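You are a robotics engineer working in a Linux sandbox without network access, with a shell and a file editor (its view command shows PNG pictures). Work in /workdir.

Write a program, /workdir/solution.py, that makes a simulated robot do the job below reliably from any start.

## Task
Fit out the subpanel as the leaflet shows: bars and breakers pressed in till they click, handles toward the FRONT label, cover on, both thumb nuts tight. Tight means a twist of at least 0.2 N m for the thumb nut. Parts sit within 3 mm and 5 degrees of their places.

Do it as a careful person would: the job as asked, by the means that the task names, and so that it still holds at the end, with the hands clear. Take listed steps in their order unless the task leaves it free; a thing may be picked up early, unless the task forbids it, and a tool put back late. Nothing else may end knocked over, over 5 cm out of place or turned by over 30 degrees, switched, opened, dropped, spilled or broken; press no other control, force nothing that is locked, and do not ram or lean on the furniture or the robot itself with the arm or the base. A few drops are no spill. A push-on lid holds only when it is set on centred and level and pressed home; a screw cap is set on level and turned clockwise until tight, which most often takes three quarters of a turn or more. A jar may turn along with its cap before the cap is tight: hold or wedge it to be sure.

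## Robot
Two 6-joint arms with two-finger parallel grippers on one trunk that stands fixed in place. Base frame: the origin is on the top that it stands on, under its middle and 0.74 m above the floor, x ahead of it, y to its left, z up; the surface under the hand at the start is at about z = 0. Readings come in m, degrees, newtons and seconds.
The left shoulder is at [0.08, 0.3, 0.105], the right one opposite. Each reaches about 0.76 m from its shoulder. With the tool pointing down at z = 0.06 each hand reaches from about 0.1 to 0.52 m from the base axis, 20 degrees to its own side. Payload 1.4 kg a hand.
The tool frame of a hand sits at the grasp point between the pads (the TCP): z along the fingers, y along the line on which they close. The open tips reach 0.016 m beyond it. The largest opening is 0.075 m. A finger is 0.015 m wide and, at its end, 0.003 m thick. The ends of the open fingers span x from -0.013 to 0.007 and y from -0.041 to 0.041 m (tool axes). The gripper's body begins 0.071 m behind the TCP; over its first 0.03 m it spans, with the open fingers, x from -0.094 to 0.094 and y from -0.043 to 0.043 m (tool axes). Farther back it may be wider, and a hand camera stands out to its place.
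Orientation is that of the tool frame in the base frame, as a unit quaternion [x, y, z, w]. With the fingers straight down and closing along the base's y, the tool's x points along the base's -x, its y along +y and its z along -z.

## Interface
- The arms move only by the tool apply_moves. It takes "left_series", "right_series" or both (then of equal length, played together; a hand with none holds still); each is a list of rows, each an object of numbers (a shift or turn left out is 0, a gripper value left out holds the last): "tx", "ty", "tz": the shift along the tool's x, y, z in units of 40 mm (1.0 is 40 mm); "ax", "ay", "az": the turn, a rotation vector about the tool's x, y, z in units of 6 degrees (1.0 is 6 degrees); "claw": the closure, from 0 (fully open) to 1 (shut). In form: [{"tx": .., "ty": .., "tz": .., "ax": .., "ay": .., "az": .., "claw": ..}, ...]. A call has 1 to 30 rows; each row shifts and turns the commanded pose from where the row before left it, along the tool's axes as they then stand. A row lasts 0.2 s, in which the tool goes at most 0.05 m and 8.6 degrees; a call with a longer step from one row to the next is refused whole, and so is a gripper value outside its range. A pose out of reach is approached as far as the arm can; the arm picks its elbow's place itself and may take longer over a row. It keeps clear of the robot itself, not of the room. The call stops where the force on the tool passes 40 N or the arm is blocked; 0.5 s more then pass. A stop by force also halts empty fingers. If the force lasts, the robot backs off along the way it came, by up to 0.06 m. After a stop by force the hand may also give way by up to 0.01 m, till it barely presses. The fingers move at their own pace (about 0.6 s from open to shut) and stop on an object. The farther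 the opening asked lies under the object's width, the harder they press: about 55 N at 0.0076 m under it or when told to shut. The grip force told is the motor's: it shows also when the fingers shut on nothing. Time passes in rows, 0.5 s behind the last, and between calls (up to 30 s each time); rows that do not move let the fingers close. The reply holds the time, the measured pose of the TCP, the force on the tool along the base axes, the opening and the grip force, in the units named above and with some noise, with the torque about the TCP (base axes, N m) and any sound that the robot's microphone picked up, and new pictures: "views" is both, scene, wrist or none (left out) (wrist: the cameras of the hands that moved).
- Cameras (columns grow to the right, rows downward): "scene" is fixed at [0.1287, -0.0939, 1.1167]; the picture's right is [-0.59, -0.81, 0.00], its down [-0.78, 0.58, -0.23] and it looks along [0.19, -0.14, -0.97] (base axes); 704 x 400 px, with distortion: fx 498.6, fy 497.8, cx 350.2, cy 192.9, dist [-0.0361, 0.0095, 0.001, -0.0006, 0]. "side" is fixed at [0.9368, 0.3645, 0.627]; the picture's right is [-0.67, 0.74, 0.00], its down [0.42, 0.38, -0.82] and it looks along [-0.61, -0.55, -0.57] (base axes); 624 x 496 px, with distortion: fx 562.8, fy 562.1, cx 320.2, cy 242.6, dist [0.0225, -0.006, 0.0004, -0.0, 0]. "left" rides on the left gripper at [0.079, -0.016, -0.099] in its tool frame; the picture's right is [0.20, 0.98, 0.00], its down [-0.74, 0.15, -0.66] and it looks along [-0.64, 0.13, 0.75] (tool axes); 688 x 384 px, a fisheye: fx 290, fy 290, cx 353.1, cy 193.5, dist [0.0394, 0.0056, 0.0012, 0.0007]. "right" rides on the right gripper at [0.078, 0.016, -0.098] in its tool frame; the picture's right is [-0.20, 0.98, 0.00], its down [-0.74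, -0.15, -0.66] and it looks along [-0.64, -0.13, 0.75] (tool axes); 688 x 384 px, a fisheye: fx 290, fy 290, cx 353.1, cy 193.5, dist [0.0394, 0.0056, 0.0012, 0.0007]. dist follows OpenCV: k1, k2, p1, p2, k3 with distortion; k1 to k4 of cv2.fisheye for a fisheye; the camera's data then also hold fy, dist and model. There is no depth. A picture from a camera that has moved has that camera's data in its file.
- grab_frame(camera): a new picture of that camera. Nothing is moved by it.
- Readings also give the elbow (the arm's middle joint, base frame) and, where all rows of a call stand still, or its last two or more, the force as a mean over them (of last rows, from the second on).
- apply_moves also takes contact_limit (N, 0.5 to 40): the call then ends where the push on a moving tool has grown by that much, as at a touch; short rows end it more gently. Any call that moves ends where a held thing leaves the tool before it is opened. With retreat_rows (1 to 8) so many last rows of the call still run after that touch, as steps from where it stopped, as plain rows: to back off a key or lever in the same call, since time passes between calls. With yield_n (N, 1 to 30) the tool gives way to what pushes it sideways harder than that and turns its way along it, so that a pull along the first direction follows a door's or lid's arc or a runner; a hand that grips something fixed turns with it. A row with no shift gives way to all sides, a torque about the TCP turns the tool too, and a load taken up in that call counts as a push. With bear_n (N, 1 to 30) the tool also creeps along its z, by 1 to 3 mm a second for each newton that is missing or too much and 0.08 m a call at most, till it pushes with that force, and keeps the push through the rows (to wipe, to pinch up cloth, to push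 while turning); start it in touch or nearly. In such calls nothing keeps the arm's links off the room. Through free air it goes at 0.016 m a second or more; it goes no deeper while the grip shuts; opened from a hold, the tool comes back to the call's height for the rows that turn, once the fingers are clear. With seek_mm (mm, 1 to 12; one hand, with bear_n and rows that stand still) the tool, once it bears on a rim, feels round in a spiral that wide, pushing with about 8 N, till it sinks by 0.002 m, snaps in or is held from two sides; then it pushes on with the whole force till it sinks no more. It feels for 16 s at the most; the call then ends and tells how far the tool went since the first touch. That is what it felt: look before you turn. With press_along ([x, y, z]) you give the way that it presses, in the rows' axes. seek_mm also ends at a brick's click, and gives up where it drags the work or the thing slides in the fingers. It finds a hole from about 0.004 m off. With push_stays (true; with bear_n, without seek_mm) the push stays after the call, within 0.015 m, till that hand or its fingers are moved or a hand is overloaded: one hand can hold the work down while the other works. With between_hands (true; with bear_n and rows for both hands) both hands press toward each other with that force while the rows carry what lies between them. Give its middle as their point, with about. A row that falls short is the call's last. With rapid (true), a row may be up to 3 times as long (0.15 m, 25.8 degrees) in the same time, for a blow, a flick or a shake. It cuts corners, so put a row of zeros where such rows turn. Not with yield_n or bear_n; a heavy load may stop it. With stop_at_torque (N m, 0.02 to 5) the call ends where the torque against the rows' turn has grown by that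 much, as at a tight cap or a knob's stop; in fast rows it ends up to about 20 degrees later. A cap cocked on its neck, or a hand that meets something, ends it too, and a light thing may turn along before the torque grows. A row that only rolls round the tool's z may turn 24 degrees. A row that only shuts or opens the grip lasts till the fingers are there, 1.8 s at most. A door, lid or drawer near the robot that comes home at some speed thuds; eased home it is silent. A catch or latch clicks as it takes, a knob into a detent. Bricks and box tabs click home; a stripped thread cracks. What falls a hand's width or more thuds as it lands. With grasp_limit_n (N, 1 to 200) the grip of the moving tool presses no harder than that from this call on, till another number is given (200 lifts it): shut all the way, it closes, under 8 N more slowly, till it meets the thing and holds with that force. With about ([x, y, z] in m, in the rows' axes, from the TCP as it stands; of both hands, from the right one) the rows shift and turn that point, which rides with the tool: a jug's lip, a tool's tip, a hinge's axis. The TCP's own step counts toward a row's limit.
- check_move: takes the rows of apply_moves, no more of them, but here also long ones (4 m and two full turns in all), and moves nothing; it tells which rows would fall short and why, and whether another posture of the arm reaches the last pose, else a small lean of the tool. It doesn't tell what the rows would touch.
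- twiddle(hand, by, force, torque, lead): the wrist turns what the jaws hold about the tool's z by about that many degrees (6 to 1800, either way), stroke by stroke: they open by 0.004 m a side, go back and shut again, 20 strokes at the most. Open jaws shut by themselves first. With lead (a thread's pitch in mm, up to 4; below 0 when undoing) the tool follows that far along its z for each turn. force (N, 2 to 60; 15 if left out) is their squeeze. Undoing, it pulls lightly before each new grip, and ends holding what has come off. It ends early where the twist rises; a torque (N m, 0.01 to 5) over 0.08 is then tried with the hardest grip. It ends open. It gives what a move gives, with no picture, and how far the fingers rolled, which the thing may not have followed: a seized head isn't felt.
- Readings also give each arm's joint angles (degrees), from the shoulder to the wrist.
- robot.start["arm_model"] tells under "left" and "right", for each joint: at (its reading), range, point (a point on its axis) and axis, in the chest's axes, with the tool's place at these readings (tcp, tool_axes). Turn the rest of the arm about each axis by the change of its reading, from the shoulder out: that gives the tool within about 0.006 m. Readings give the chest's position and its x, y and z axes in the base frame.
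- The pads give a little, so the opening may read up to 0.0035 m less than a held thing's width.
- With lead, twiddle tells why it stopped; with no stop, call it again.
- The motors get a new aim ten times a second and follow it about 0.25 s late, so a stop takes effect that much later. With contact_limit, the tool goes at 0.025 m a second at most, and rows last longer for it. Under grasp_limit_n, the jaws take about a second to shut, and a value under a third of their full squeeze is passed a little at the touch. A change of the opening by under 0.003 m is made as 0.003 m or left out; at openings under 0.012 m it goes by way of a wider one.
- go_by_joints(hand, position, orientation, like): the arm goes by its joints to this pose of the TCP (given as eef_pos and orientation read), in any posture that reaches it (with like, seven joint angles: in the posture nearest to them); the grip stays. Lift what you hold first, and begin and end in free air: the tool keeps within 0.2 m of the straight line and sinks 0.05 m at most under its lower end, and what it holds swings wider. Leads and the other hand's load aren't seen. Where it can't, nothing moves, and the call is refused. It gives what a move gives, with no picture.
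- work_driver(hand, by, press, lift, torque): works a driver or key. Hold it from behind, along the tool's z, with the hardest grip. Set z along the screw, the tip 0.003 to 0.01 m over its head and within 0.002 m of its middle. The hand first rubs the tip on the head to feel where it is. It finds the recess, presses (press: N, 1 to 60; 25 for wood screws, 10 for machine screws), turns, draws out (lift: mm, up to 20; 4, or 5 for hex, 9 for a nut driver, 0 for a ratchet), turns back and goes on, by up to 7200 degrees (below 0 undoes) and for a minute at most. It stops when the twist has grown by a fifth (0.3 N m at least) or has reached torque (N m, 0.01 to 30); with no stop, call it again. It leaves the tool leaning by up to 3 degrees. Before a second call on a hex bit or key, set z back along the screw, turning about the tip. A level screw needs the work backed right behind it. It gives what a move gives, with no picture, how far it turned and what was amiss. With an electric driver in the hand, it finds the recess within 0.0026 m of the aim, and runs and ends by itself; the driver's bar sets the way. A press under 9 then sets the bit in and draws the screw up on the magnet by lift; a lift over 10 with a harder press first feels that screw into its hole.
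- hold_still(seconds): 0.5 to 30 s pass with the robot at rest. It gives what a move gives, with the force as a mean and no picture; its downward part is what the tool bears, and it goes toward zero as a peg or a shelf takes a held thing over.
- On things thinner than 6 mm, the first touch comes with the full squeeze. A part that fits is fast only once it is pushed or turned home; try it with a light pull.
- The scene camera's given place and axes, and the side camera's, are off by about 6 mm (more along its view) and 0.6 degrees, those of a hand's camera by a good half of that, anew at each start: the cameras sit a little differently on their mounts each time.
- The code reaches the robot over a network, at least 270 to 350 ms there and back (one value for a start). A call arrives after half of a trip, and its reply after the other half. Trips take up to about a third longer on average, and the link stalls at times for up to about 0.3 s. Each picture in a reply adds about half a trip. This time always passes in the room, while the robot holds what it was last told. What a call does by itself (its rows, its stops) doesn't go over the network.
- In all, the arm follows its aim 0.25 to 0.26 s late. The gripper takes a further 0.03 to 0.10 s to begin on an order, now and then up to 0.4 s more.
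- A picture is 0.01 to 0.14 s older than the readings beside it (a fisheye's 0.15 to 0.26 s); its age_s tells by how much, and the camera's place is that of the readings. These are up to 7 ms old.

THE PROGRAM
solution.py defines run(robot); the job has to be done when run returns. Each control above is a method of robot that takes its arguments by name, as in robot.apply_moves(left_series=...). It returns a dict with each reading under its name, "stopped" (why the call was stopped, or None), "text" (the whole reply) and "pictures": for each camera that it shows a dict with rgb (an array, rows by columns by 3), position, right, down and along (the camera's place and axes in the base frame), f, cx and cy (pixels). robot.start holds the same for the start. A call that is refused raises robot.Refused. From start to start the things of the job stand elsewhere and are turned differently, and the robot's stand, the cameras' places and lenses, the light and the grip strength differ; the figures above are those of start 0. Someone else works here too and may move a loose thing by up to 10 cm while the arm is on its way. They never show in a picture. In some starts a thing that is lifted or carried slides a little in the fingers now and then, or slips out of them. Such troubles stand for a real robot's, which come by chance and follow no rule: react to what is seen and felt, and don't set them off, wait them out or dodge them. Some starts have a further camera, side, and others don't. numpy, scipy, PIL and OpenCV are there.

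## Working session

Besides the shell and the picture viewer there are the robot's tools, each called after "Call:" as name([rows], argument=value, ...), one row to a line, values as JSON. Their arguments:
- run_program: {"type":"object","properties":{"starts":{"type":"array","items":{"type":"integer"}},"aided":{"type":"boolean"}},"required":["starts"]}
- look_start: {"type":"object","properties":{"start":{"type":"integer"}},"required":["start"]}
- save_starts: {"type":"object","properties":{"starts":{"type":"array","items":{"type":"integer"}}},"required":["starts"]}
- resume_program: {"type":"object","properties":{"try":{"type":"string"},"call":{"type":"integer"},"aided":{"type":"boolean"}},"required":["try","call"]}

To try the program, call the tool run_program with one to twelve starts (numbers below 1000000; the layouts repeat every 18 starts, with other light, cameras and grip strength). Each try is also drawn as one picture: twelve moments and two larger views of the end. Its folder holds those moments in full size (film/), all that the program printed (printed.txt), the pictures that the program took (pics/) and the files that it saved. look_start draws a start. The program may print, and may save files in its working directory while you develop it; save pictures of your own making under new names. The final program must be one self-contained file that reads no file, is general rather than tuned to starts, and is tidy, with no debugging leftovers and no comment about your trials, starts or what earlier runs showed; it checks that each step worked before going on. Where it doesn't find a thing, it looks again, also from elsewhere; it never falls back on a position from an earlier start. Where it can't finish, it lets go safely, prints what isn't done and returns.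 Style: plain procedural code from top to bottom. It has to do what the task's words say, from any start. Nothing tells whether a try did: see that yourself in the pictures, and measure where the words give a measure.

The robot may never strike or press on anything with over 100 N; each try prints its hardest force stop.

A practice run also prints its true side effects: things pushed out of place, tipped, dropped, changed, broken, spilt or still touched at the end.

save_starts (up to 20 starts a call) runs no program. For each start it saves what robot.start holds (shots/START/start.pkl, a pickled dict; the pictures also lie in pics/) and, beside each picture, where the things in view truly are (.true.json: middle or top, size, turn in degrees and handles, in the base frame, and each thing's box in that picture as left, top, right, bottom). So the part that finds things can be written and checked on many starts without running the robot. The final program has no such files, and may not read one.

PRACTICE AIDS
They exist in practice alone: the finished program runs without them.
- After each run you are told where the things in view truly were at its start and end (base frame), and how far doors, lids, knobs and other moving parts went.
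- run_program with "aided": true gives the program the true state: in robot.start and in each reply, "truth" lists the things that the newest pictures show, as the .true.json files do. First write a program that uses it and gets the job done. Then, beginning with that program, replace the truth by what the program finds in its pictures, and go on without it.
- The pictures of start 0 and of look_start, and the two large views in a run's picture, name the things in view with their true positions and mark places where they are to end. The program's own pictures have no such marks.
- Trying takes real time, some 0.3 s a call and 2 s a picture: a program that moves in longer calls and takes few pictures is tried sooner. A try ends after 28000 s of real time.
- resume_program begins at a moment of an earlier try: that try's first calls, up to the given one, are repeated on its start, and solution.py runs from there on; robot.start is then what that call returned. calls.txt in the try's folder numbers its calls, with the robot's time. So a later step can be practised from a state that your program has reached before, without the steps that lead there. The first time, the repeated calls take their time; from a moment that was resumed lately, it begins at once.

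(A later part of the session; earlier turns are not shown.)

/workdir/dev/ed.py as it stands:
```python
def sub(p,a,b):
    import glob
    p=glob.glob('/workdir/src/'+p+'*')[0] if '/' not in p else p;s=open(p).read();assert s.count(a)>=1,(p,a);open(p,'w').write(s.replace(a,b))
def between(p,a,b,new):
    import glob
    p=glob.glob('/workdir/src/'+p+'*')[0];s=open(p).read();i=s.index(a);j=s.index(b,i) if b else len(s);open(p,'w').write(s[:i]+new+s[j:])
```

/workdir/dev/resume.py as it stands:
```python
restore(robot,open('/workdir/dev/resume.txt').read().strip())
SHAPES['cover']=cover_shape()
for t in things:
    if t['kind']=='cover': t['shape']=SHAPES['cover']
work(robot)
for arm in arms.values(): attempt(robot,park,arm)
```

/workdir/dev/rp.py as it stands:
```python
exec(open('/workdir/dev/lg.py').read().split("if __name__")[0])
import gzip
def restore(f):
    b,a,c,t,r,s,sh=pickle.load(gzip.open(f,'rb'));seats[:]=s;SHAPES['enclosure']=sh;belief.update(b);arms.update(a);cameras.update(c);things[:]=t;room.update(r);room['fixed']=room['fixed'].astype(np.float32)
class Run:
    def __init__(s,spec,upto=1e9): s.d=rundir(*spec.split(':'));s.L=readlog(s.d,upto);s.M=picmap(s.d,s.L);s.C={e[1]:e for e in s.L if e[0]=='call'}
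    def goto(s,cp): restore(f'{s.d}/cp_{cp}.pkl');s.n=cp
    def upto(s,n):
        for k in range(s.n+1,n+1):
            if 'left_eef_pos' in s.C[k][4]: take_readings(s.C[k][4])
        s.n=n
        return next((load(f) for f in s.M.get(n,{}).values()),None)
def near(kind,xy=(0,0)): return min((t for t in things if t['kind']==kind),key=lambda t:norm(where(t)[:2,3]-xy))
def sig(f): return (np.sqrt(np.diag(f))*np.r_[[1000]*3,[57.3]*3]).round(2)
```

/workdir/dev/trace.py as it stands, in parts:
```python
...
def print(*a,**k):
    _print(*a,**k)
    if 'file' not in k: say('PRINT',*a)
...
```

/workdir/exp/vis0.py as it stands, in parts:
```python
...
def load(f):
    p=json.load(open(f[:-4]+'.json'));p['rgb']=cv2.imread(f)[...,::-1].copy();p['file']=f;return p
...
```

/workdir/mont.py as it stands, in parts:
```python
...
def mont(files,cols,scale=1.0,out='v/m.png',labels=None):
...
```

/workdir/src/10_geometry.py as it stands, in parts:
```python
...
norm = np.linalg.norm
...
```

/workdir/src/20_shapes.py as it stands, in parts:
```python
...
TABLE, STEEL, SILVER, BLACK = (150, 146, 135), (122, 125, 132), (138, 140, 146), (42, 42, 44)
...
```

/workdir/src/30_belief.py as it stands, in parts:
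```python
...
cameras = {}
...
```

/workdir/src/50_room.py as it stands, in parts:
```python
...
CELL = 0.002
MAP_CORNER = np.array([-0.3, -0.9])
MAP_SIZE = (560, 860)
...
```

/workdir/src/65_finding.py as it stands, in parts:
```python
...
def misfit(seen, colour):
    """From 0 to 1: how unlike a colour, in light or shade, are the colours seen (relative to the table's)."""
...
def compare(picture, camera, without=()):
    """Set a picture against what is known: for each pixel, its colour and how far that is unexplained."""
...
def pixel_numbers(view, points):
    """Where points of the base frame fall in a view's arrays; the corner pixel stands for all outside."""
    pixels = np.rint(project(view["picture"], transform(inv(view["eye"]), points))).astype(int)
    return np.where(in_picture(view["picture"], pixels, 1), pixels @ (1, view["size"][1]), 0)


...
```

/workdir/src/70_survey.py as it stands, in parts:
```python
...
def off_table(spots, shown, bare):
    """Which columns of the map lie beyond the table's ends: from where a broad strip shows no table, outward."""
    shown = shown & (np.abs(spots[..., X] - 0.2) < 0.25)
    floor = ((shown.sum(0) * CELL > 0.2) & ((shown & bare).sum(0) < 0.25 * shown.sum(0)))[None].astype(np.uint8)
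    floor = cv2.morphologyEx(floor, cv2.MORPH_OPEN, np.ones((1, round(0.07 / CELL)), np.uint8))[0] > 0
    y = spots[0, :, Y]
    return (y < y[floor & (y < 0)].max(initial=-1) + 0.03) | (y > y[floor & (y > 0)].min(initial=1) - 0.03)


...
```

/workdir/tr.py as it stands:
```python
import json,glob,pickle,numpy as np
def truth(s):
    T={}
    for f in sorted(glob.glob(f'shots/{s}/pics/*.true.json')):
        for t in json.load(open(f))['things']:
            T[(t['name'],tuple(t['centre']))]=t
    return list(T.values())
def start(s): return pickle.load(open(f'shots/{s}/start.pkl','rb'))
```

```bash
cd /workdir; cat dev/hooks.py dev/trace.py dev/drops2.py; cat exp/fl2.py
```

```text
# ================= development hooks =================
import pickle as _pk, time as _tm
np.set_printoptions(precision=2,suppress=True,linewidth=200)
_LOG=[];_N=[0];_FITS=[]
def mm(T): t=to_twist(T);return np.r_[t[:3]*1000,np.degrees(t[3:])].round(2)
def kind_of(t):
    n=t['name']
    return n.split()[0] if 'breaker' in n or 'bar' in n else 'enclosure' if 'enclosure' in n else 'cover' if 'cover' in n else 'nut' if 'nut' in n else None
def tpose(t,flip=0):
    R=spin(Z,t['yaw'])
    if t['tilt']>45: R=R@(spin(X,90 if flip else -90) if 'bar' in t['name'] else spin(Y,90 if flip else -90))
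    return shift(*t['centre'])@R@shift(z=-t['size'][2]/2)
class _Spy:
    def __init__(s,robot): s._r=robot;s.start=robot.start;s.Refused=robot.Refused;_pk.dump(('start',{a:b for a,b in robot.start.items() if a!='pictures'}),open('log.pkl','ab'))
    def __getattr__(s,name):
        f=getattr(s._r,name)
        def g(**k):
            r=f(**k);_N[0]+=1
            for c,p in r.get('pictures',{}).items(): p['call']=_N[0];p['name']=c
            with open('log.pkl','ab') as o: _pk.dump(('call',_N[0],name,k,dict({a:b for a,b in r.items() if a!='pictures'},cams=list(r.get('pictures',{})))),o)
            return r
        return g
_sight=sight
def sight(picture,camera,frame,*a,**k):
    fit=_sight(picture,camera,frame,*a,**k)
    if fit:
        with open('log.pkl','ab') as o: _pk.dump(('fit',picture.get('call',0),picture.get('name'),frame.get('kind','hand'),dict(fit,edges=dict(points=fit['edges']['points'].astype(np.float32)))),o)
    return fit
import traceback as _tb, glob as _gl
_T0=_tm.time();_LAST={};_CAP=[4200]
def say(*a):
    with open('trace.txt','a') as o: print(f'[{_N[0]}]',*a,file=o)
def checkpoint(name):
    r=dict(room,fixed=room['fixed'].astype(np.float16))
    import gzip;_pk.dump((belief,arms,cameras,things,r,seats,SHAPES['enclosure']),gzip.open(f'cp_{_N[0]}.pkl','wb',1))
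def restore(robot,f):
    import gzip;b,a,c,t,r,s,sh=_pk.load(gzip.open(f,'rb'));seats[:]=s;SHAPES['enclosure']=sh;belief.update(b);arms.update(a);cameras.update(c);things[:]=t;room.update(r);room['fixed']=room['fixed'].astype(np.float32);[a.setdefault('latched',False) for a in arms.values()]
    if robot is not None and 'left_eef_pos' in robot.start: take_readings(robot.start)
def stance_of(k,T): return int(np.argmax([st[2,:3]@T[2,:3] for st in STANCES[k]]))
def xy(T): return (T[:2,3]*1000).round().astype(int)
def r1(v): return np.round(v,1).tolist()
def wrap(name,before=None,after=None):
    f=globals()[name]
    def g(*a,**k):
        if before: before(*a,**k)
        r=f(*a,**k)
        if after: after(r,*a,**k)
        return r
    globals()[name]=g
def _plan(robot,p):
    checkpoint('');part=p['part'];g=p['grasp']
    say(f"== {part['kind']} st{stance_of(part['kind'],where(part))} {xy(where(part))} {p['arm']['hand']} g{g['number']}/{apart(p['approach'],g['pose'])[1]:.0f} cost {p['cost']:.1f} real {_tm.time()-_T0:.0f} cpu {_tm.process_time():.0f} t {_LAST.get('t',0):.0f}")
wrap('pick',_plan)
wrap('survey',lambda r:(checkpoint(''),say('== survey',missing_kinds())),lambda o,r:say('surveyed, missing',missing_kinds(),f"real {_tm.time()-_T0:.0f}"))
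wrap('adopt',None,lambda t,view,f:say('found',f['kind'],t['kind'],stance_of(f['kind'],f['stance']),stance_of(t['kind'],where(t)),xy(where(t)@shift(*t['shape']['middle'])),f"su {f['support']:.2f} sc {f['score']:.2f}"))
wrap('choose_goal',None,lambda g,a:(checkpoint(''),say(' goal',[s is g['seat'] for s in seats].index(True) if g['seat'] else f"table st{stance_of(a['holds']['kind'],g['pose'])} {xy(g['pose'])}",'in hand',r1(mm(a['holds']['pose']@a['grasp']['pose'])))))
wrap('look',None,lambda r,robot,arm,wanted=():wanted and say('  look',' '.join(f"{t['kind'][:3]} {f['support']:.2f}/{f['surprise']:.1f}/{f['count']:.0f}{'' if f['good'] else ' BAD'}" if f else t['kind'][:3]+' NONE' for t,f in zip(wanted,r[1]))))
wrap('offset_from',None,lambda r,*a:say('  off',r1(np.r_[r[:3]*1000,np.degrees(r[3:])])))
wrap('close_on',lambda robot,arm,part,grasp,*a:say('  down',r1(mm(inv(where(part)@grasp['pose'])@where(arm)))),lambda r,robot,arm,*a:say('  width',arm['width']))
wrap('bear_on',None,lambda r,robot,arm,poses,force,*a,**k:say('  bear',r1(force),'F',r.get(arm['hand']+'_force'),'off',r1(mm(inv(where(enclosure())@np.reshape(poses,(-1,4,4))[-1])@where(arm['holds'])))))
wrap('lose',lambda t:say('LOST',t['kind'],(where(t)[:3,3]*1000).round()))
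wrap('draw_back',lambda r:(checkpoint(''),say('== draw back')))
wrap('inspect',lambda r,p,roll:say('  inspect',(p*1000).round(),roll))
wrap('tighten',lambda *a:(checkpoint(''),say('== tighten')))
_take=take_readings
def take_readings(r):
    _take(r);_LAST['t']=r['t']
    for l in r.get('text','').splitlines():
        if (l.split(':')[0] not in r or 'out of reach' in l or l.startswith('heard') or l.startswith('stopped')) and not l.startswith('chest') and 'joints allow' not in l and l.strip(): say('  >>',l[:170])
    if _tm.time()-_T0>_CAP[0]: raise SystemExit
_print=print
def print(*a,**k):
    _print(*a,**k)
    if 'file' not in k: say('PRINT',*a)
_run=run
def run(robot):
    robot=_Spy(robot)
    try:
        if robot.start.get('t',1)>0:
            exec(open('/workdir/dev/resume.py').read(),globals(),dict(robot=robot))
        else: _run(robot)
    except SystemExit: say('CAP')
    except Exception:
        say(_tb.format_exc());raise
    finally: checkpoint('');say(f"END real {_tm.time()-_T0:.0f} cpu {_tm.process_time():.0f} t {_LAST.get('t',0):.0f}")
_move=move
def move(robot,arm,way,step=.035,load=None,**k):
    r=_move(robot,arm,way,step,load,**k)
    if "stop_at_torque" in k or (k.get("still")==2 and load is not None): say('  twist',None if load is None else r1(load[5]*10),'j6',r1(arm['joints'][5]),r[arm['hand']+'_wrist_torque'],r[arm['hand']+'_force'],'w',arm['width'],[r1(mm(s['part']['pose'])[:3]) for s in seats if s['kind']=='nut' and s['part'] and not s['done']])
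    return r
wrap('likeliest_pose',None,lambda r,views,part,place:(checkpoint(''),say('== recover',part['kind'],len(views),f'score {r[1]:.2f} up',r1(r[0][2,:3]),(1000*transform(r[0],part['shape']['middle'])).round())))
wrap('makeshift_plan',None,lambda r,parts:r and say('  makeshift'))
# practice only: let chosen parts fall on their way, to rehearse the recovery
import os as _os
_n=int(_os.getcwd().split('start')[-1])
_PLAN=[{('brass',0):1,('breaker',3):1},{('silver',0):1,('nut',0):1},{('breaker',0):1,('breaker',7):.8},{('breaker',5):1,('cover',0):1},
       {('breaker',9):1,('nut',1):.8},{('breaker',1):.5,('nut',0):.5},{('cover',0):.5,('breaker',10):1},{('green',0):1,('silver',0):.5}][_n%8]
_travel=travel;_COUNT={};_line_up=line_up;_ARMED=[None]
def line_up(robot,arm,*a):
    k=family(arm['holds']['kind']);n=_COUNT[k]=_COUNT.get(k,-1)+1
    _ARMED[0]=_PLAN.pop((k,n),None)
    return _line_up(robot,arm,*a)
def travel(robot,arm,goal,rise=0.,**o):
    if _ARMED[0] and arm['holds']:
        frac,_ARMED[0]=_ARMED[0],None;part=arm['holds']
        way=find_way(arm,goal,rise+.02);k=max(3,int(frac*len(way)))
        move(robot,arm,way[:k-2])
        try: move(robot,arm,way[k-2:k],claw=claw_for(arm['width']+.012))
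        except Setback: pass
        if arm['holds']: lose(part)
        say('== DROPPED',part['kind'],(where(part)[:3,3]*1000).round())
        raise Setback('dropped for practice')
    return _travel(robot,arm,goal,rise,**o)
_CAP[0]=5200
exec(open('/workdir/dev/rp.py').read())
def ev(picture,camera,part):
    out=[]
    for pose in lookalikes(part):
        prior = on_table(pose, 2.5, 0.01 if is_round(part["kind"], pose) else 4) + spread(1.5, 1.5, 1.5, 0.7, 0.7, 0.7)
        fit = fit_pose(picture, scenery(camera, [part]), part, inv(where(camera)) @ pose, prior)
        out.append(round(fit["count"] * (fit["support"] - 0.45)) if fit else 0)
    return out
for spec in sys.argv[1:]:
    R=Run(spec);lines=open(R.d+'/trace.txt').read().split('\n')
    cps=sorted(int(f.split('_')[-1][:-4]) for f in glob.glob(R.d+'/cp_*.pkl'))
    for i,l in enumerate(lines):
        m=re.match(r'\[(\d+)\] == (nut|brass|silver) st(\d) \[\s*(-?\d+)\s+(-?\d+)\] (\w+)',l)
        if not m or int(m[1]) not in cps: continue
        cp=int(m[1]);hand=m[6]
        c=next((int(m2[1]) for l2 in lines[i+1:] if (m2:=re.match(r'\[(\d+)\] +look',l2))),None)
        if c is None: continue
        R.goto(cp);part=near(m[2],np.array([int(m[4]),int(m[5])])/1000)
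        pic=R.upto(c);cam=cameras[hand];sight(pic,cam,arms[hand]);f=sight(pic,cam,part,slack_of(part))
        if not(f and f['good']): continue
        e=ev(pic,cam,part);print(spec,c,m[2],m[3],e[:4],max(e[4:],default=''),'SWITCH' if max(e[1:])>e[0]+max(8,.15*e[0]) else '',flush=True)
```

```bash
cd /workdir
cat > exp/ot1.py <<'EOF'
exec(open('/workdir/dev/rp.py').read())
out={}
for d in sorted(glob.glob('/workdir/runs/02[789]_*')+glob.glob('/workdir/runs/030_*')):
    run,st=d.split('/')[-1].split('_start')
    cps=sorted(int(f.split('_')[-1][:-4]) for f in glob.glob(d+'/cp_*.pkl'))
    cps=[c for c in cps if c>5]
    if not cps: continue
    try:
        R=Run(run+':'+st,cps[0]+1);R.goto(cps[0])
        c=max(k for k in R.M if k<=cps[0] and 'scene' in R.M[k]);pic=load(R.M[c]['scene'])
    except Exception as e: print(d,e);continue
    for t in things: t.setdefault('fallen',False)
    out[run+':'+st]=(cps[0],c)
    print(run,st,cps[0],c,flush=True)
pickle.dump(out,open('/workdir/exp/ot1.pkl','wb'))
EOF
OMP_NUM_THREADS=1 python exp/ot1.py 2>&1 | tr '\n' ';'; cat mont.py
```

```text
027 0 31 31;027 1 29 29;027 2 36 36;027 3 35 35;027 4 29 29;027 5 33 33;027 6 33 33;027 7 33 33;027 8 33 33;027 9 32 32;028 36 163 163;028 37 46 5;028 38 133 133;028 39 56 56;028 40 45 45;028 41 42 42;028 42 48 48;028 43 54 54;029 45 167 167;029 46 84 84;029 48 78 78;029 49 137 137;029 50 78 78;029 52 148 148;029 53 46 46;029 54 58 58;029 55 161 161;030 56 114 114;030 57 104 104;030 58 53 53;030 59 45 45;030 60 44 44;030 61 47 47;030 62 53 53;030 63 42 42;import cv2,numpy as np,sys
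def mont(files,cols,scale=1.0,out='v/m.png',labels=None):
    ims=[cv2.imread(f) if isinstance(f,str) else f for f in files]
    ims=[cv2.resize(i,None,fx=scale,fy=scale,interpolation=cv2.INTER_AREA if scale<1 else cv2.INTER_CUBIC) if scale!=1 else i for i in ims]
    H=max(i.shape[0] for i in ims);W=max(i.shape[1] for i in ims)
    rows=(len(ims)+cols-1)//cols
    M=np.zeros((H*rows,W*cols,3),np.uint8)
    for k,i in enumerate(ims):
        r,c=divmod(k,cols);M[r*H:r*H+i.shape[0],c*W:c*W+i.shape[1]]=i
        if labels: cv2.putText(M,str(labels[k]),(c*W+3,r*H+14),0,0.5,(0,255,255),1)
    cv2.imwrite(out,M)
```

```bash
cd /workdir; cat > exp/ot2.py <<'EOF'
exec(open('/workdir/dev/rp.py').read())
S=pickle.load(open('/workdir/exp/ot1.pkl','rb'));D={}
for spec,(cp,c) in S.items():
    if spec[:3]=='027' or spec=='028:37': continue
    R=Run(spec,cp+1);R.goto(cp);pic=load(R.M[c]['scene'])
    view=compare(pic,cameras['scene'])
    spots = MAP_CORNER + CELL * np.stack(np.indices(MAP_SIZE), -1)
    numbers = pixel_numbers(view, np.pad(spots, ((0, 0), (0, 0), (0, 1))))
    shown, known = view["shown"][numbers], (view["body"] >= 0)[numbers]
    bare = known | (misfit(view["seen"], np.multiply(TABLE, 1.3)) < 0.3)[numbers]
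    im=pic['rgb'].reshape(-1,3)[numbers][...,::-1]*(numbers>0)[...,None]
    D[spec]=dict(im=im.astype(np.uint8),shown=shown,bare=bare,seen=view['seen'][numbers].astype(np.float16))
pickle.dump(D,open('/tmp/ot2.pkl','wb'))
EOF
OMP_NUM_THREADS=1 python exp/ot2.py
cat > exp/ot3.py <<'EOF'
exec(open('/workdir/dev/lib.py').read())
D=pickle.load(open('/tmp/ot2.pkl','rb'));ims=[]
spots = MAP_CORNER + CELL * np.stack(np.indices(MAP_SIZE), -1)
for spec,d in D.items():
    off=off_table(spots,d['shown'],d['bare'])
    im=(255*(d['im']/255.)**.7).astype(np.uint8);im[~d['shown']]//=2;im[100:115,off]=(0,0,255)
    ims.append(np.ascontiguousarray(im[60:520][::-1,::-1]))
mont(ims,4,.5,'v/m1.png',list(D))
EOF
python exp/ot3.py
```

```text
(no output)
```

View /workdir/v/m1.png

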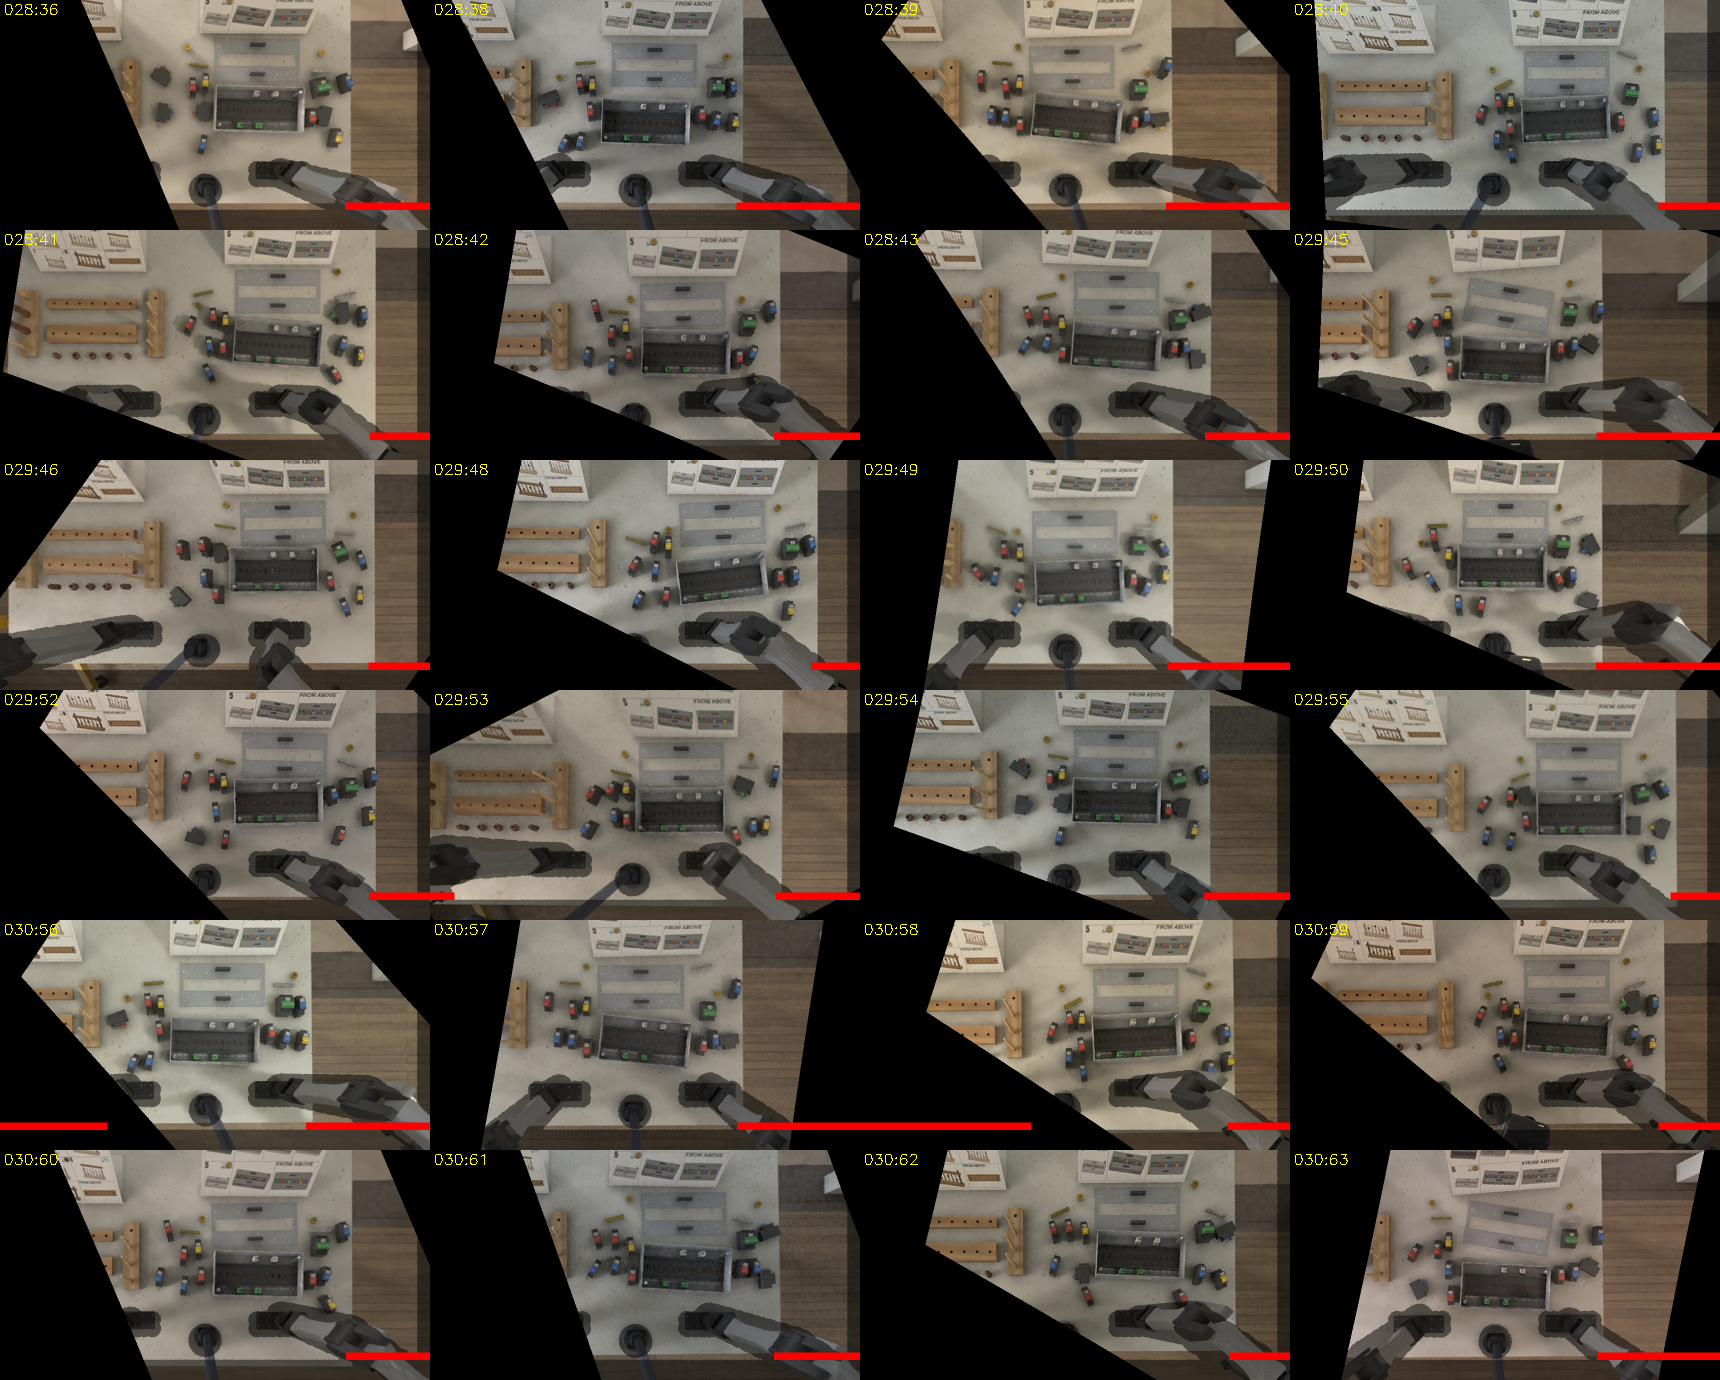

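```bash
cd /workdir; cat > exp/ot4.py <<'EOF'
exec(open('/workdir/dev/lib.py').read())
D=pickle.load(open('/tmp/ot2.pkl','rb'));ims=[]
spots = MAP_CORNER + CELL * np.stack(np.indices(MAP_SIZE), -1);y=spots[0,:,1]
for spec,d in D.items():
    seen=d['seen'].astype(np.float32)
    shown=d['shown']&(np.abs(spots[...,0]-.2)<.25);n=shown.sum(0);ok=n*CELL>.2
    light=seen.mean(-1);tint=norm((seen-light[...,None])/(light[...,None]+.15),axis=-1)
    off=off_table(spots,d['shown'],d['bare']);edge=y[off&(y<0)].max()-.03
    R=ok&(y<edge-.01)&(y>edge-.12);L=ok&(y>.15)&(y<.7)
    row=[spec,f'{edge:.2f}']
    for b in (d['bare'],(light>.9)&(tint<.2),(light>.8)&(tint<.15),light>.95):
        f=(shown&b).sum(0)/np.maximum(n,1)
        fl=cv2.dilate(f[None].astype(np.float32),np.ones((1,35),np.uint8))[0]
        row+=[f"| floor {f[R].max():.2f} kit {fl[L].min(initial=1):.2f}"]
    print(*row)
EOF
python exp/ot4.py
```

```text
028:36 -0.59 | floor 0.06 kit 0.99 | floor 0.05 kit 0.16 | floor 0.05 kit 0.23 | floor 0.05 kit 0.12
028:38 -0.44 | floor 0.00 kit 0.36 | floor 0.00 kit 0.33 | floor 0.00 kit 0.35 | floor 0.00 kit 0.30
028:39 -0.44 | floor 0.00 kit 0.41 | floor 0.00 kit 0.08 | floor 0.00 kit 0.11 | floor 0.00 kit 0.07
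028:40 -0.69 | floor 0.01 kit 0.48 | floor 0.00 kit 0.22 | floor 0.00 kit 0.25 | floor 0.00 kit 0.22
028:41 -0.69 | floor 0.00 kit 0.46 | floor 0.00 kit 0.30 | floor 0.00 kit 0.33 | floor 0.00 kit 0.26
028:42 -0.59 | floor 0.05 kit 0.30 | floor 0.00 kit 0.22 | floor 0.02 kit 0.23 | floor 0.00 kit 0.20
028:43 -0.59 | floor 0.04 kit 0.24 | floor 0.00 kit 0.13 | floor 0.00 kit 0.16 | floor 0.00 kit 0.12
029:45 -0.44 | floor 0.00 kit 0.25 | floor 0.00 kit 0.24 | floor 0.00 kit 0.24 | floor 0.00 kit 0.27
029:46 -0.69 | floor 0.02 kit 0.50 | floor 0.00 kit 0.46 | floor 0.00 kit 0.49 | floor 0.00 kit 0.37
029:48 -0.74 | floor 0.00 kit 0.51 | floor 0.00 kit 0.06 | floor 0.00 kit 0.32 | floor 0.00 kit 0.00
029:49 -0.44 | floor 0.00 kit 0.68 | floor 0.00 kit 0.22 | floor 0.00 kit 0.41 | floor 0.00 kit 0.12
029:50 -0.44 | floor 0.02 kit 0.28 | floor 0.00 kit 0.22 | floor 0.00 kit 0.27 | floor 0.00 kit 0.15
029:52 -0.69 | floor 0.00 kit 0.38 | floor 0.00 kit 0.32 | floor 0.00 kit 0.36 | floor 0.00 kit 0.22
029:53 -0.60 | floor 0.00 kit 0.29 | floor 0.00 kit 0.15 | floor 0.00 kit 0.23 | floor 0.00 kit 0.14
029:54 -0.59 | floor 0.00 kit 0.35 | floor 0.00 kit 0.35 | floor 0.00 kit 0.35 | floor 0.00 kit 0.31
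029:55 -0.73 | floor 0.00 kit 0.46 | floor 0.00 kit 0.30 | floor 0.00 kit 0.37 | floor 0.00 kit 0.17
030:56 -0.44 | floor 0.00 kit 0.24 | floor 0.00 kit 0.09 | floor 0.00 kit 0.15 | floor 0.00 kit 0.00
030:57 -0.44 | floor 0.00 kit 0.51 | floor 0.00 kit 0.40 | floor 0.00 kit 0.48 | floor 0.00 kit 0.37
030:58 -0.68 | floor 0.00 kit 0.24 | floor 0.00 kit 0.19 | floor 0.00 kit 0.22 | floor 0.00 kit 0.18
030:59 -0.69 | floor 0.00 kit 0.48 | floor 0.00 kit 0.20 | floor 0.00 kit 0.40 | floor 0.00 kit 0.10
030:60 -0.60 | floor 0.06 kit 0.34 | floor 0.00 kit 0.30 | floor 0.03 kit 0.32 | floor 0.00 kit 0.30
030:61 -0.59 | floor 0.00 kit 1.00 | floor 0.00 kit 0.28 | floor 0.00 kit 0.29 | floor 0.00 kit 0.27
030:62 -0.69 | floor 0.01 kit 0.35 | floor 0.00 kit 0.32 | floor 0.00 kit 0.34 | floor 0.00 kit 0.32
030:63 -0.44 | floor 0.00 kit 0.46 | floor 0.00 kit 0.27 | floor 0.00 kit 0.43 | floor 0.00 kit 0.24
```

```bash
cd /workdir; python - <<'EOF'
exec(open('/workdir/dev/ed.py').read())
sub('70_','''    """Which columns of the map lie beyond the table's ends: from where a broad strip shows no table, outward."""
    shown = shown & (np.abs(spots[..., X] - 0.2) < 0.25)
    floor = ((shown.sum(0) * CELL > 0.2) & ((shown & bare).sum(0) < 0.25 * shown.sum(0)))[None].astype(np.uint8)
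    floor = cv2.morphologyEx(floor, cv2.MORPH_OPEN, np.ones((1, round(0.07 / CELL)), np.uint8))[0] > 0
    y = spots[0, :, Y]
''','''    """Which columns of the map lie beyond the table's ends: outward from a broad, bare strip past the robot's feet."""
    shown, y = shown & (np.abs(spots[..., X] - 0.2) < 0.25), spots[0, :, Y]
    floor = (shown.sum(0) * CELL > 0.2) & ((shown & bare).sum(0) < 0.1 * shown.sum(0)) & (np.abs(y) > 0.41)
    floor = cv2.morphologyEx(np.uint8(floor[None]), cv2.MORPH_OPEN, np.ones((1, round(0.07 / CELL)), np.uint8))[0] > 0
''')
sub('70_',"outward from a broad, bare strip past the robot's feet","outward from where a broad strip shows no table")
EOF
python - <<'EOF'
exec(open('/workdir/dev/lib.py').read())
D=pickle.load(open('/tmp/ot2.pkl','rb'))
spots = MAP_CORNER + CELL * np.stack(np.indices(MAP_SIZE), -1);y=spots[0,:,1]
for spec,d in D.items():
    off=off_table(spots,d['shown'],d['bare']);print(spec,y[off&(y<0)].max(initial=-1).round(2),y[off&(y>0)].min(initial=1).round(2),end='; ')
EOF
echo; python dev/tv.py 030:59 | tail -60
```

```text
028:36 -0.56 1.0; 028:38 -0.41 1.0; 028:39 -0.41 1.0; 028:40 -0.66 1.0; 028:41 -0.66 1.0; 028:42 -0.56 1.0; 028:43 -0.56 1.0; 029:45 -0.41 1.0; 029:46 -0.66 1.0; 029:48 -0.71 1.0; 029:49 -0.41 1.0; 029:50 -0.41 1.0; 029:52 -0.66 1.0; 029:53 -0.57 1.0; 029:54 -0.56 1.0; 029:55 -0.71 1.0; 030:56 -0.41 1.0; 030:57 -0.41 1.0; 030:58 -0.65 1.0; 030:59 -0.66 1.0; 030:60 -0.57 1.0; 030:61 -0.56 1.0; 030:62 -0.66 1.0; 030:63 -0.41 1.0; 
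030_start59 |0 SURVEY 45:real 237 |45 br0R >0 |73 si0R/6 >1 |101 re0R >3 |127 bl0R >12 |150 re0R >4 |180 bl0R >5 |203 ye0R >10 LOST yellow [ 271. -370.   76.] !214:a has slipped out of fingers |217 SURVEY 245:recover yellow 6 score 1.20 up [0.0 0.1 1.0] [ 273. -371. 46.] 247:real 679 |247 ye0R >6 LOST yellow [ 280. -270.  107.] !258:dropped for practice |261 SURVEY 289:recover yellow 6 score 0.71 up [-1.0 -0.0 -0.2] [ 277. -307. 38.] 291:real 802 |291 ye1R >t1 |307 bl0R >7 |332 re0R >11 |360 ye0R >10 |393 bl0R >8 |421 gr2R >t0 |437 gr0R >2 |467 ye1L >t0 |487 ye0R >6 !506:something is in way of yellow >6 |529 re2R LOST red [342.  47.  12.] !532:red is not seen |535 SURVEY 544:real 1296 |544 re0L >t0 |561 re0R >9 |588 co0R >13 LOST cover [ 284. -284.  130.] !598:dropped for practice |601 SURVEY 638:recover cover 6 score 1.13 up [0.0 -0.1 1.0] [ 296. -285. 82.] 640:real 1522 |640 co0R >13 |663 nu0R >14 !688:nut did not take on its stud >15 !701:nut did not take on its stud >14 !721:nut did not take on its stud >15 !743:nut did not take on its stud >14 !763:nut did not take on its stud >15 !776:nut did not take on its stud >t0 |787 nu0R >14 817:tighten |889 nu0R >t0 |908 nu0R >15 !930:nut did not take on its stud >15 !946:nut did not take on its stud >15 !962:nut did not take on its stud >15 !975:nut did not take on its stud >15 993:tighten !1066:The subpanel is fitted out. END real 2717 cpu 343 t 2884
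```

```bash
cd /workdir; python dev/tv.py 030:59 663-830,889-1000 | cut -c1-150 | head -190
```

```text
[663] look cov 0.79/1.0/792 enc 0.84/1.6/2875
[663] off [-0.7 -0.7 0.6 0.3 -0.1 -0.2]
[663] == nut st0 [432 29] right g0/0 cost 0 real 1566 cpu 287 t 1778
[666] look nut 0.86/2.0/124
[668] look nut 0.90/1.9/157
[669] down [-1.4 1 1.4 -0.3 0.2 -0.1]
[670] width 0.0249
[672] look nut 0.66/1.2/111
[672] goal 14 in hand [1.2 -0.3 -1.2 0 0.2 0.0]
[674] look nut 0.93/1.2/115 enc 0.85/1.0/1902
[676] look nut 0.93/0.9/123 enc 0.84/0.6/2190
[676] off [2.1 -1.1 -0.8 0.2 0 0.1]
[679] look nut 0.90/0.6/125 enc 0.83/0.5/2137
[679] off [1 -0.6 0.9 0.1 -0.1 0.1]
[681] look nut 0.88/0.5/124 enc 0.83/0.7/2326
[681] off [0.1 -1.3 -0.5 -0.1 0 -0.1]
[684] look nut 0.91/0.6/124 enc 0.83/1.1/2309
[684] off [0.7 -0.2 -0.2 0.1 0.2 0]
[686] bear [0 0 -4] F [-0.3 -0.6 7.5] off [-0.7 0.9 3.2 0 -0.1 0.1]
[687] bear [0 0 -5] F [0.2 1 6.6] off [1.1 1 2.9 0.7 -0.6 0.3]
[688] bear [0 0 3] F [-1.3 0.5 -0.3] off [-0.6 1.1 3.8 0.5 0.4 0.0]
[688] off [-1.2 0 14.3 -0.7 0.3 -120.0]
[688] PRINT Setback: the nut did not take on its stud
[688] == draw back
[691] look nut 0.73/0.9/141
[691] goal 15 in hand [1.6 -0.3 -1.6 0.6 -0.8 0.1]
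[693] look nut 0.83/1.4/122 enc 0.89/0.9/2952
[695] look nut 0.83/0.7/126 enc 0.90/1.0/2988
[695] off [-0.4 -0.1 -0.4 0.1 -0.1 0.1]
[697] look nut 0.82/0.6/123 enc 0.90/0.7/3046
[697] off [-0.1 0.4 0.5 -0.4 0.1 0.1]
[699] bear [0 0 -4] F [0.6 -0.4 7.7] off [0 -0.5 1.6 -0.1 -0.5 0.0]
[700] bear [0 0 -5] F [0.5 0.4 6.7] off [1.4 0.4 1.5 0.5 -0.2 0.4]
[701] bear [0 0 3] F [-2.3 1 -0.7] off [0.1 2.5 4.2 0.7 0.3 0.1]
[701] off [1.4 2.1 14.7 0.6 0.8 -119.9]
[701] PRINT Setback: the nut did not take on its stud
[701] == draw back
[704] look nut 0.83/0.6/119
[704] goal 14 in hand [1.4 -0.3 -1.2 0.5 -0.8 0.0]
[707] look nut 0.75/0.5/118 enc 0.84/0.7/983
[709] look nut 0.73/0.2/123 enc 0.83/0.4/978
[709] off [-0.9 -1.8 -0.7 -0.3 -0.1 0.1]
[712] look nut 0.73/0.3/123 enc 0.86/0.5/1000
[712] off [-0.2 -0.3 2.8 0.2 0.4 0.1]
[714] look nut 0.72/0.4/124 enc 0.93/1.3/1176
[714] off [0.7 1 -0.3 -0.1 -0.2 0.0]
[717] look nut 0.74/0.2/124 enc 0.89/0.5/1160
[717] off [0.3 0.1 -0.8 0 0.2 0]
[719] bear [0 0 -4] F [-0.1 -1.9 7.4] off [0 1 2.9 -0.1 0.2 0.1]
[720] bear [0 0 -5] F [0.7 0.5 6.4] off [0.6 1.7 2.6 0.5 -0.2 0.6]
[721] bear [0 0 3] F [-0.2 -1 -1.1] off [-0.4 1.4 3.1 0.4 0.2 0.0]
[721] off [-1 -1.1 13.6 -0.5 -0.2 -120.0]
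[721] PRINT Setback: the nut did not take on its stud
[721] == draw back
[724] look nut 0.81/0.5/128
[724] goal 15 in hand [1.3 -0.3 -1.2 0.5 -0.9 -0.1]
[726] look nut 0.84/1.1/118 enc 0.89/0.7/2589
[728] look nut 0.88/0.6/126 enc 0.90/1.0/3039
[728] off [0.3 -2.1 -1.6 -0.5 0.2 -0.1]
[731] look nut 0.78/0.3/123 enc 0.92/0.6/2966
[731] off [0.2 -1.3 -1.7 -0.1 0.2 -0.2]
[734] look nut 0.88/0.2/123 enc 0.91/0.8/2932
[734] off [-1.3 0 0 0.1 0.2 0.3]
[736] look nut 0.83/0.2/121 enc 0.91/0.7/3067
[736] off [-0.6 0.9 1.1 0 0.2 0.0]
[739] look nut 0.84/0.3/121 enc 0.90/0.7/3188
[739] off [0.3 -0.5 0.6 0.2 -0.2 0]
[741] bear [0 0 -4] F [-2 1.6 1.8] off [-0.1 -0.3 1.6 -0.1 0 0.1]
[742] bear [0 0 -5] F [1.9 0.2 4.7] off [1 0.9 1.4 0.4 -0.6 0.3]
[743] bear [0 0 3] F [-0.3 0.8 -1.3] off [-0.6 2.2 2.8 0.6 0.2 -0.2]
[743] off [0.6 2.2 13.3 0.5 0.5 -120.1]
[743] PRINT Setback: the nut did not take on its stud
[743] == draw back
[746] look nut 0.90/0.4/112
[746] goal 14 in hand [0 -0.4 -0.6 0.5 4.2 0.4]
[749] look nut 0.62/0.5/115 enc 0.90/1.0/1231
[751] look nut 0.61/0.6/122 enc 0.91/0.8/1324
[751] off [1.7 0 0.2 -0.1 0.2 0.1]
[754] look nut 0.60/0.6/121 enc 0.89/0.5/1322
[754] off [-0.4 -1.2 -0.1 -0.3 0.2 0.1]
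[757] look nut 0.63/0.7/122 enc 0.89/0.6/1322
[757] off [0.9 -0.5 0 -0.1 -0.1 0.2]
[759] look nut 0.59/0.8/123 enc 0.91/0.8/1427
[759] off [0.7 0 0.8 0.1 -0.1 -0.4]
[761] bear [0 0 -4] F [-0.7 -0.7 7.5] off [0.4 0.7 2.3 -0.1 -0.1 0.1]
[762] bear [0 0 -5] F [0.4 1.1 7.4] off [1.6 2.8 2.3 1.1 -0.3 0.5]
[763] bear [0 0 3] F [-0.2 -1.3 -0.8] off [0.8 2.4 2.1 0.6 0.2 0.2]
[763] off [-1.8 0 12.6 -0.8 0.2 -119.8]
[763] PRINT Setback: the nut did not take on its stud
[763] == draw back
[766] look nut 0.83/0.8/135
[766] goal 15 in hand [0 -0.4 -0.5 0.5 3.8 0.4]
[768] look nut 0.87/1.1/116 enc 0.78/0.9/3797
[770] look nut 0.85/1.1/125 enc 0.77/1.0/3666
[770] off [0.5 -0.2 -1 -0.3 0.2 -0.2]
[772] look nut 0.85/0.9/126 enc 0.73/1.6/3561
[772] off [0.6 -0.3 1.2 -0.2 0.1 -0.1]
[774] bear [0 0 -4] F [-1.3 1.1 3.3] off [-0.5 0.1 1.5 -0.2 0.1 -0.1]
[775] bear [0 0 -5] F [2 -0.3 6.0] off [0.8 2.7 1.8 0.5 -0.7 0.7]
[776] bear [0 0 3] F [-1.5 0.8 -1.5] off [-0.3 2.3 2.4 0.3 -0.4 0.3]
[776] off [-0.8 1 12.9 0.4 0.4 -119.7]
[776] PRINT Setback: the nut did not take on its stud
[776] == draw back
[779] look nut 0.92/0.3/107
[779] goal table st0 [ 440 -480] in hand [0.1 -0.4 -0.8 0.5 3.7 0.5]
[781] look nut 0.85/0.4/107
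[787] look nut 0.95/1.0/149
[787] == nut st0 [ 437 -480] right g1/0 cost 0.9 real 1823 cpu 306 t 2050
[789] look nut 0.52/0.8/137
[791] look nut 0.86/0.7/148
[792] down [-1.7 -0.3 -1.2 0.1 -0.1 0.2]
[793] width 0.0243
[795] look nut 0.90/0.8/108
[795] goal 14 in hand [1.6 -0.3 0.2 -0.1 -0.1 0.0]
[798] look nut 0.94/0.8/117 enc 0.85/0.9/1937
[800] look nut 0.93/0.4/122 enc 0.82/0.7/2142
[800] off [-3.1 0.1 0.5 0.1 0.5 0.4]
[803] look nut 0.96/0.6/123 enc 0.83/1.0/2183
[803] off [0 -0.5 1.2 0.1 0.2 0.1]
[805] look nut 0.91/0.4/122 enc 0.82/0.3/2289
[805] off [1.6 0.7 -2 -0.1 -0.2 -0.1]
[808] look nut 0.92/0.4/120 enc 0.83/0.7/2275
[808] off [1.5 0.6 -0.1 -0.2 -0.2 -0.2]
[811] look nut 0.95/0.2/120 enc 0.84/1.2/2349
[811] off [-0.2 -0.8 0.2 0.1 -0.1 0.0]
[813] bear [0 0 -4] F [-1.8 -0.7 -0.1] off [-1 -1.1 -1.1 -0.3 0.3 0.0]
[814] bear [0 0 -5] F [0.4 2.8 3.7] off [-0.9 1 -2.4 0.1 0 0.6]
[815] bear [0 0 3] F [-1.9 -0.1 -10.1] off [0 1.2 -5.3 0.3 -0.3 0]
[815] off [0.8 0.3 5.2 -0.1 -0.4 -120.0]
[817] == tighten
[819] look nut 0.84/1.0/194
[822] twist 0 j6 86.1 [0.04 07 0.03] [1.8 -0.4 3.5] w 0.0253 [[-150 -64 59.8]]
[825] look nut 0.80/1.0/193
[827] twist 0 j6 86.1 [0.07 08 0.05] [0.2 1.2 2.7] w 0.0249 [[-150.1 -64.1 59.4]]
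[830] look nut 0.75/0.9/195
[889] == nut st0 [ 572 -521] right g10/0 cost 3 real 2179 cpu 315 t 2373
[892] look nut 0.85/3.1/127
[894] look nut 0.60/1.9/131
[897] down [1.2 0.3 0.8 0.6 -0.6 -0.7]
[898] width 0.0249
[900] look nut 0.72/1.2/62
[900] goal table st0 [ 470 -480] in hand [-1.4 -0.3 0 1.1 0.7 -0.1]
[902] look nut 0.87/4.6/63
[908] look nut 0.89/1.7/125
[908] == nut st0 [ 468 -483] right g1/0 cost 1 real 2210 cpu 319 t 2413
[910] look nut 0.69/1.5/136
[912] look nut 0.86/0.8/152
[914] down [0.3 -0.3 0 -0.5 0 -0.1]
[915] width 0.0249
[917] look nut 0.83/1.3/112
[917] goal 15 in hand [-1.1 -0.2 0.4 1 -0.6 0]
[919] look nut 0.88/0.8/116 enc 0.90/0.2/2705
[921] look nut 0.79/0.5/126 enc 0.90/0.5/2992
[921] off [0.3 1.2 0.1 0.5 -0.3 0.1]
[924] look nut 0.78/0.4/126 enc 0.89/1.6/3043
[924] off [-0.6 0.2 -1 -0.4 0.3 0.1]
[926] look nut 0.80/0.2/125 enc 0.91/0.5/3187
[926] off [-0.1 0.1 0 -0.2 0 0.1]
[928] bear [0 0 -4] F [2 -0.5 7.5] off [0.2 -0.4 0.8 0 0.2 0.0]
[929] bear [0 0 -5] F [0.3 0 6.7] off [-1.6 0.4 1.2 -1.1 0.7 0.4]
[930] bear [0 0 3] F [-0.4 0.6 -1.1] off [1.4 -2.5 3.8 -1 -0.2 0.1]
[930] off [-0.1 3.9 14.3 0.9 0.8 -119.9]
[930] PRINT Setback: the nut did not take on its stud
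[930] == draw back
[933] look nut 0.89/0.5/122
[933] goal 15 in hand [-1.4 -0.4 0.8 0.8 -0.8 -0.1]
[935] look nut 0.83/0.5/117 enc 0.87/0.5/2834
[937] look nut 0.80/0.3/126 enc 0.90/0.6/3167
[937] off [0.2 0.5 0 -0.2 0 0.2]
[939] look nut 0.80/0.2/126 enc 0.89/1.0/3537
[939] off [-0.7 -1.7 -2.1 -0.3 0.1 0.1]
[942] look nut 0.77/0.4/126 enc 0.89/0.6/3509
[942] off [-0.7 -1.1 -2.6 -0.2 0 -0.1]
[944] bear [0 0 -4] F [0.4 0.1 3.7] off [-1.2 0.7 1.4 0.1 0.2 -0.2]
[945] bear [0 0 -5] F [1.2 -0.7 4.0] off [0 -2 1.5 -0.2 0.7 0.2]
[946] bear [0 0 3] F [-0.7 0.1 -0.8] off [1.8 -2.8 8.5 -1 -0.3 0.0]
[946] off [-0.3 2.4 19 0.9 1 -120.0]
[946] PRINT Setback: the nut did not take on its stud
[946] == draw back
[949] look nut 0.88/0.3/121
[949] goal 15 in hand [-1.4 -0.4 0.9 0.8 -0.8 -0.1]
[951] look nut 0.85/0.4/116 enc 0.91/0.6/2554
[953] look nut 0.78/0.6/126 enc 0.88/0.4/3023
[953] off [-0.7 0.5 -0.4 0.2 0.2 0.2]
[955] look nut 0.78/0.3/125 enc 0.88/0.3/3290
[955] off [0 -1.6 0.5 -0.2 -0.2 0.4]
[958] look nut 0.80/0.3/124 enc 0.90/0.4/3122
[958] off [0.1 0.1 1 -0.1 0 0.1]
[960] bear [0 0 -4] F [1.1 -0.9 6.9] off [0 0.1 1 0.1 0 -0.1]
[961] bear [0 0 -5] F [0.8 -0.1 6.3] off [0.1 -0.2 1.2 -0.2 0.8 0.3]
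```

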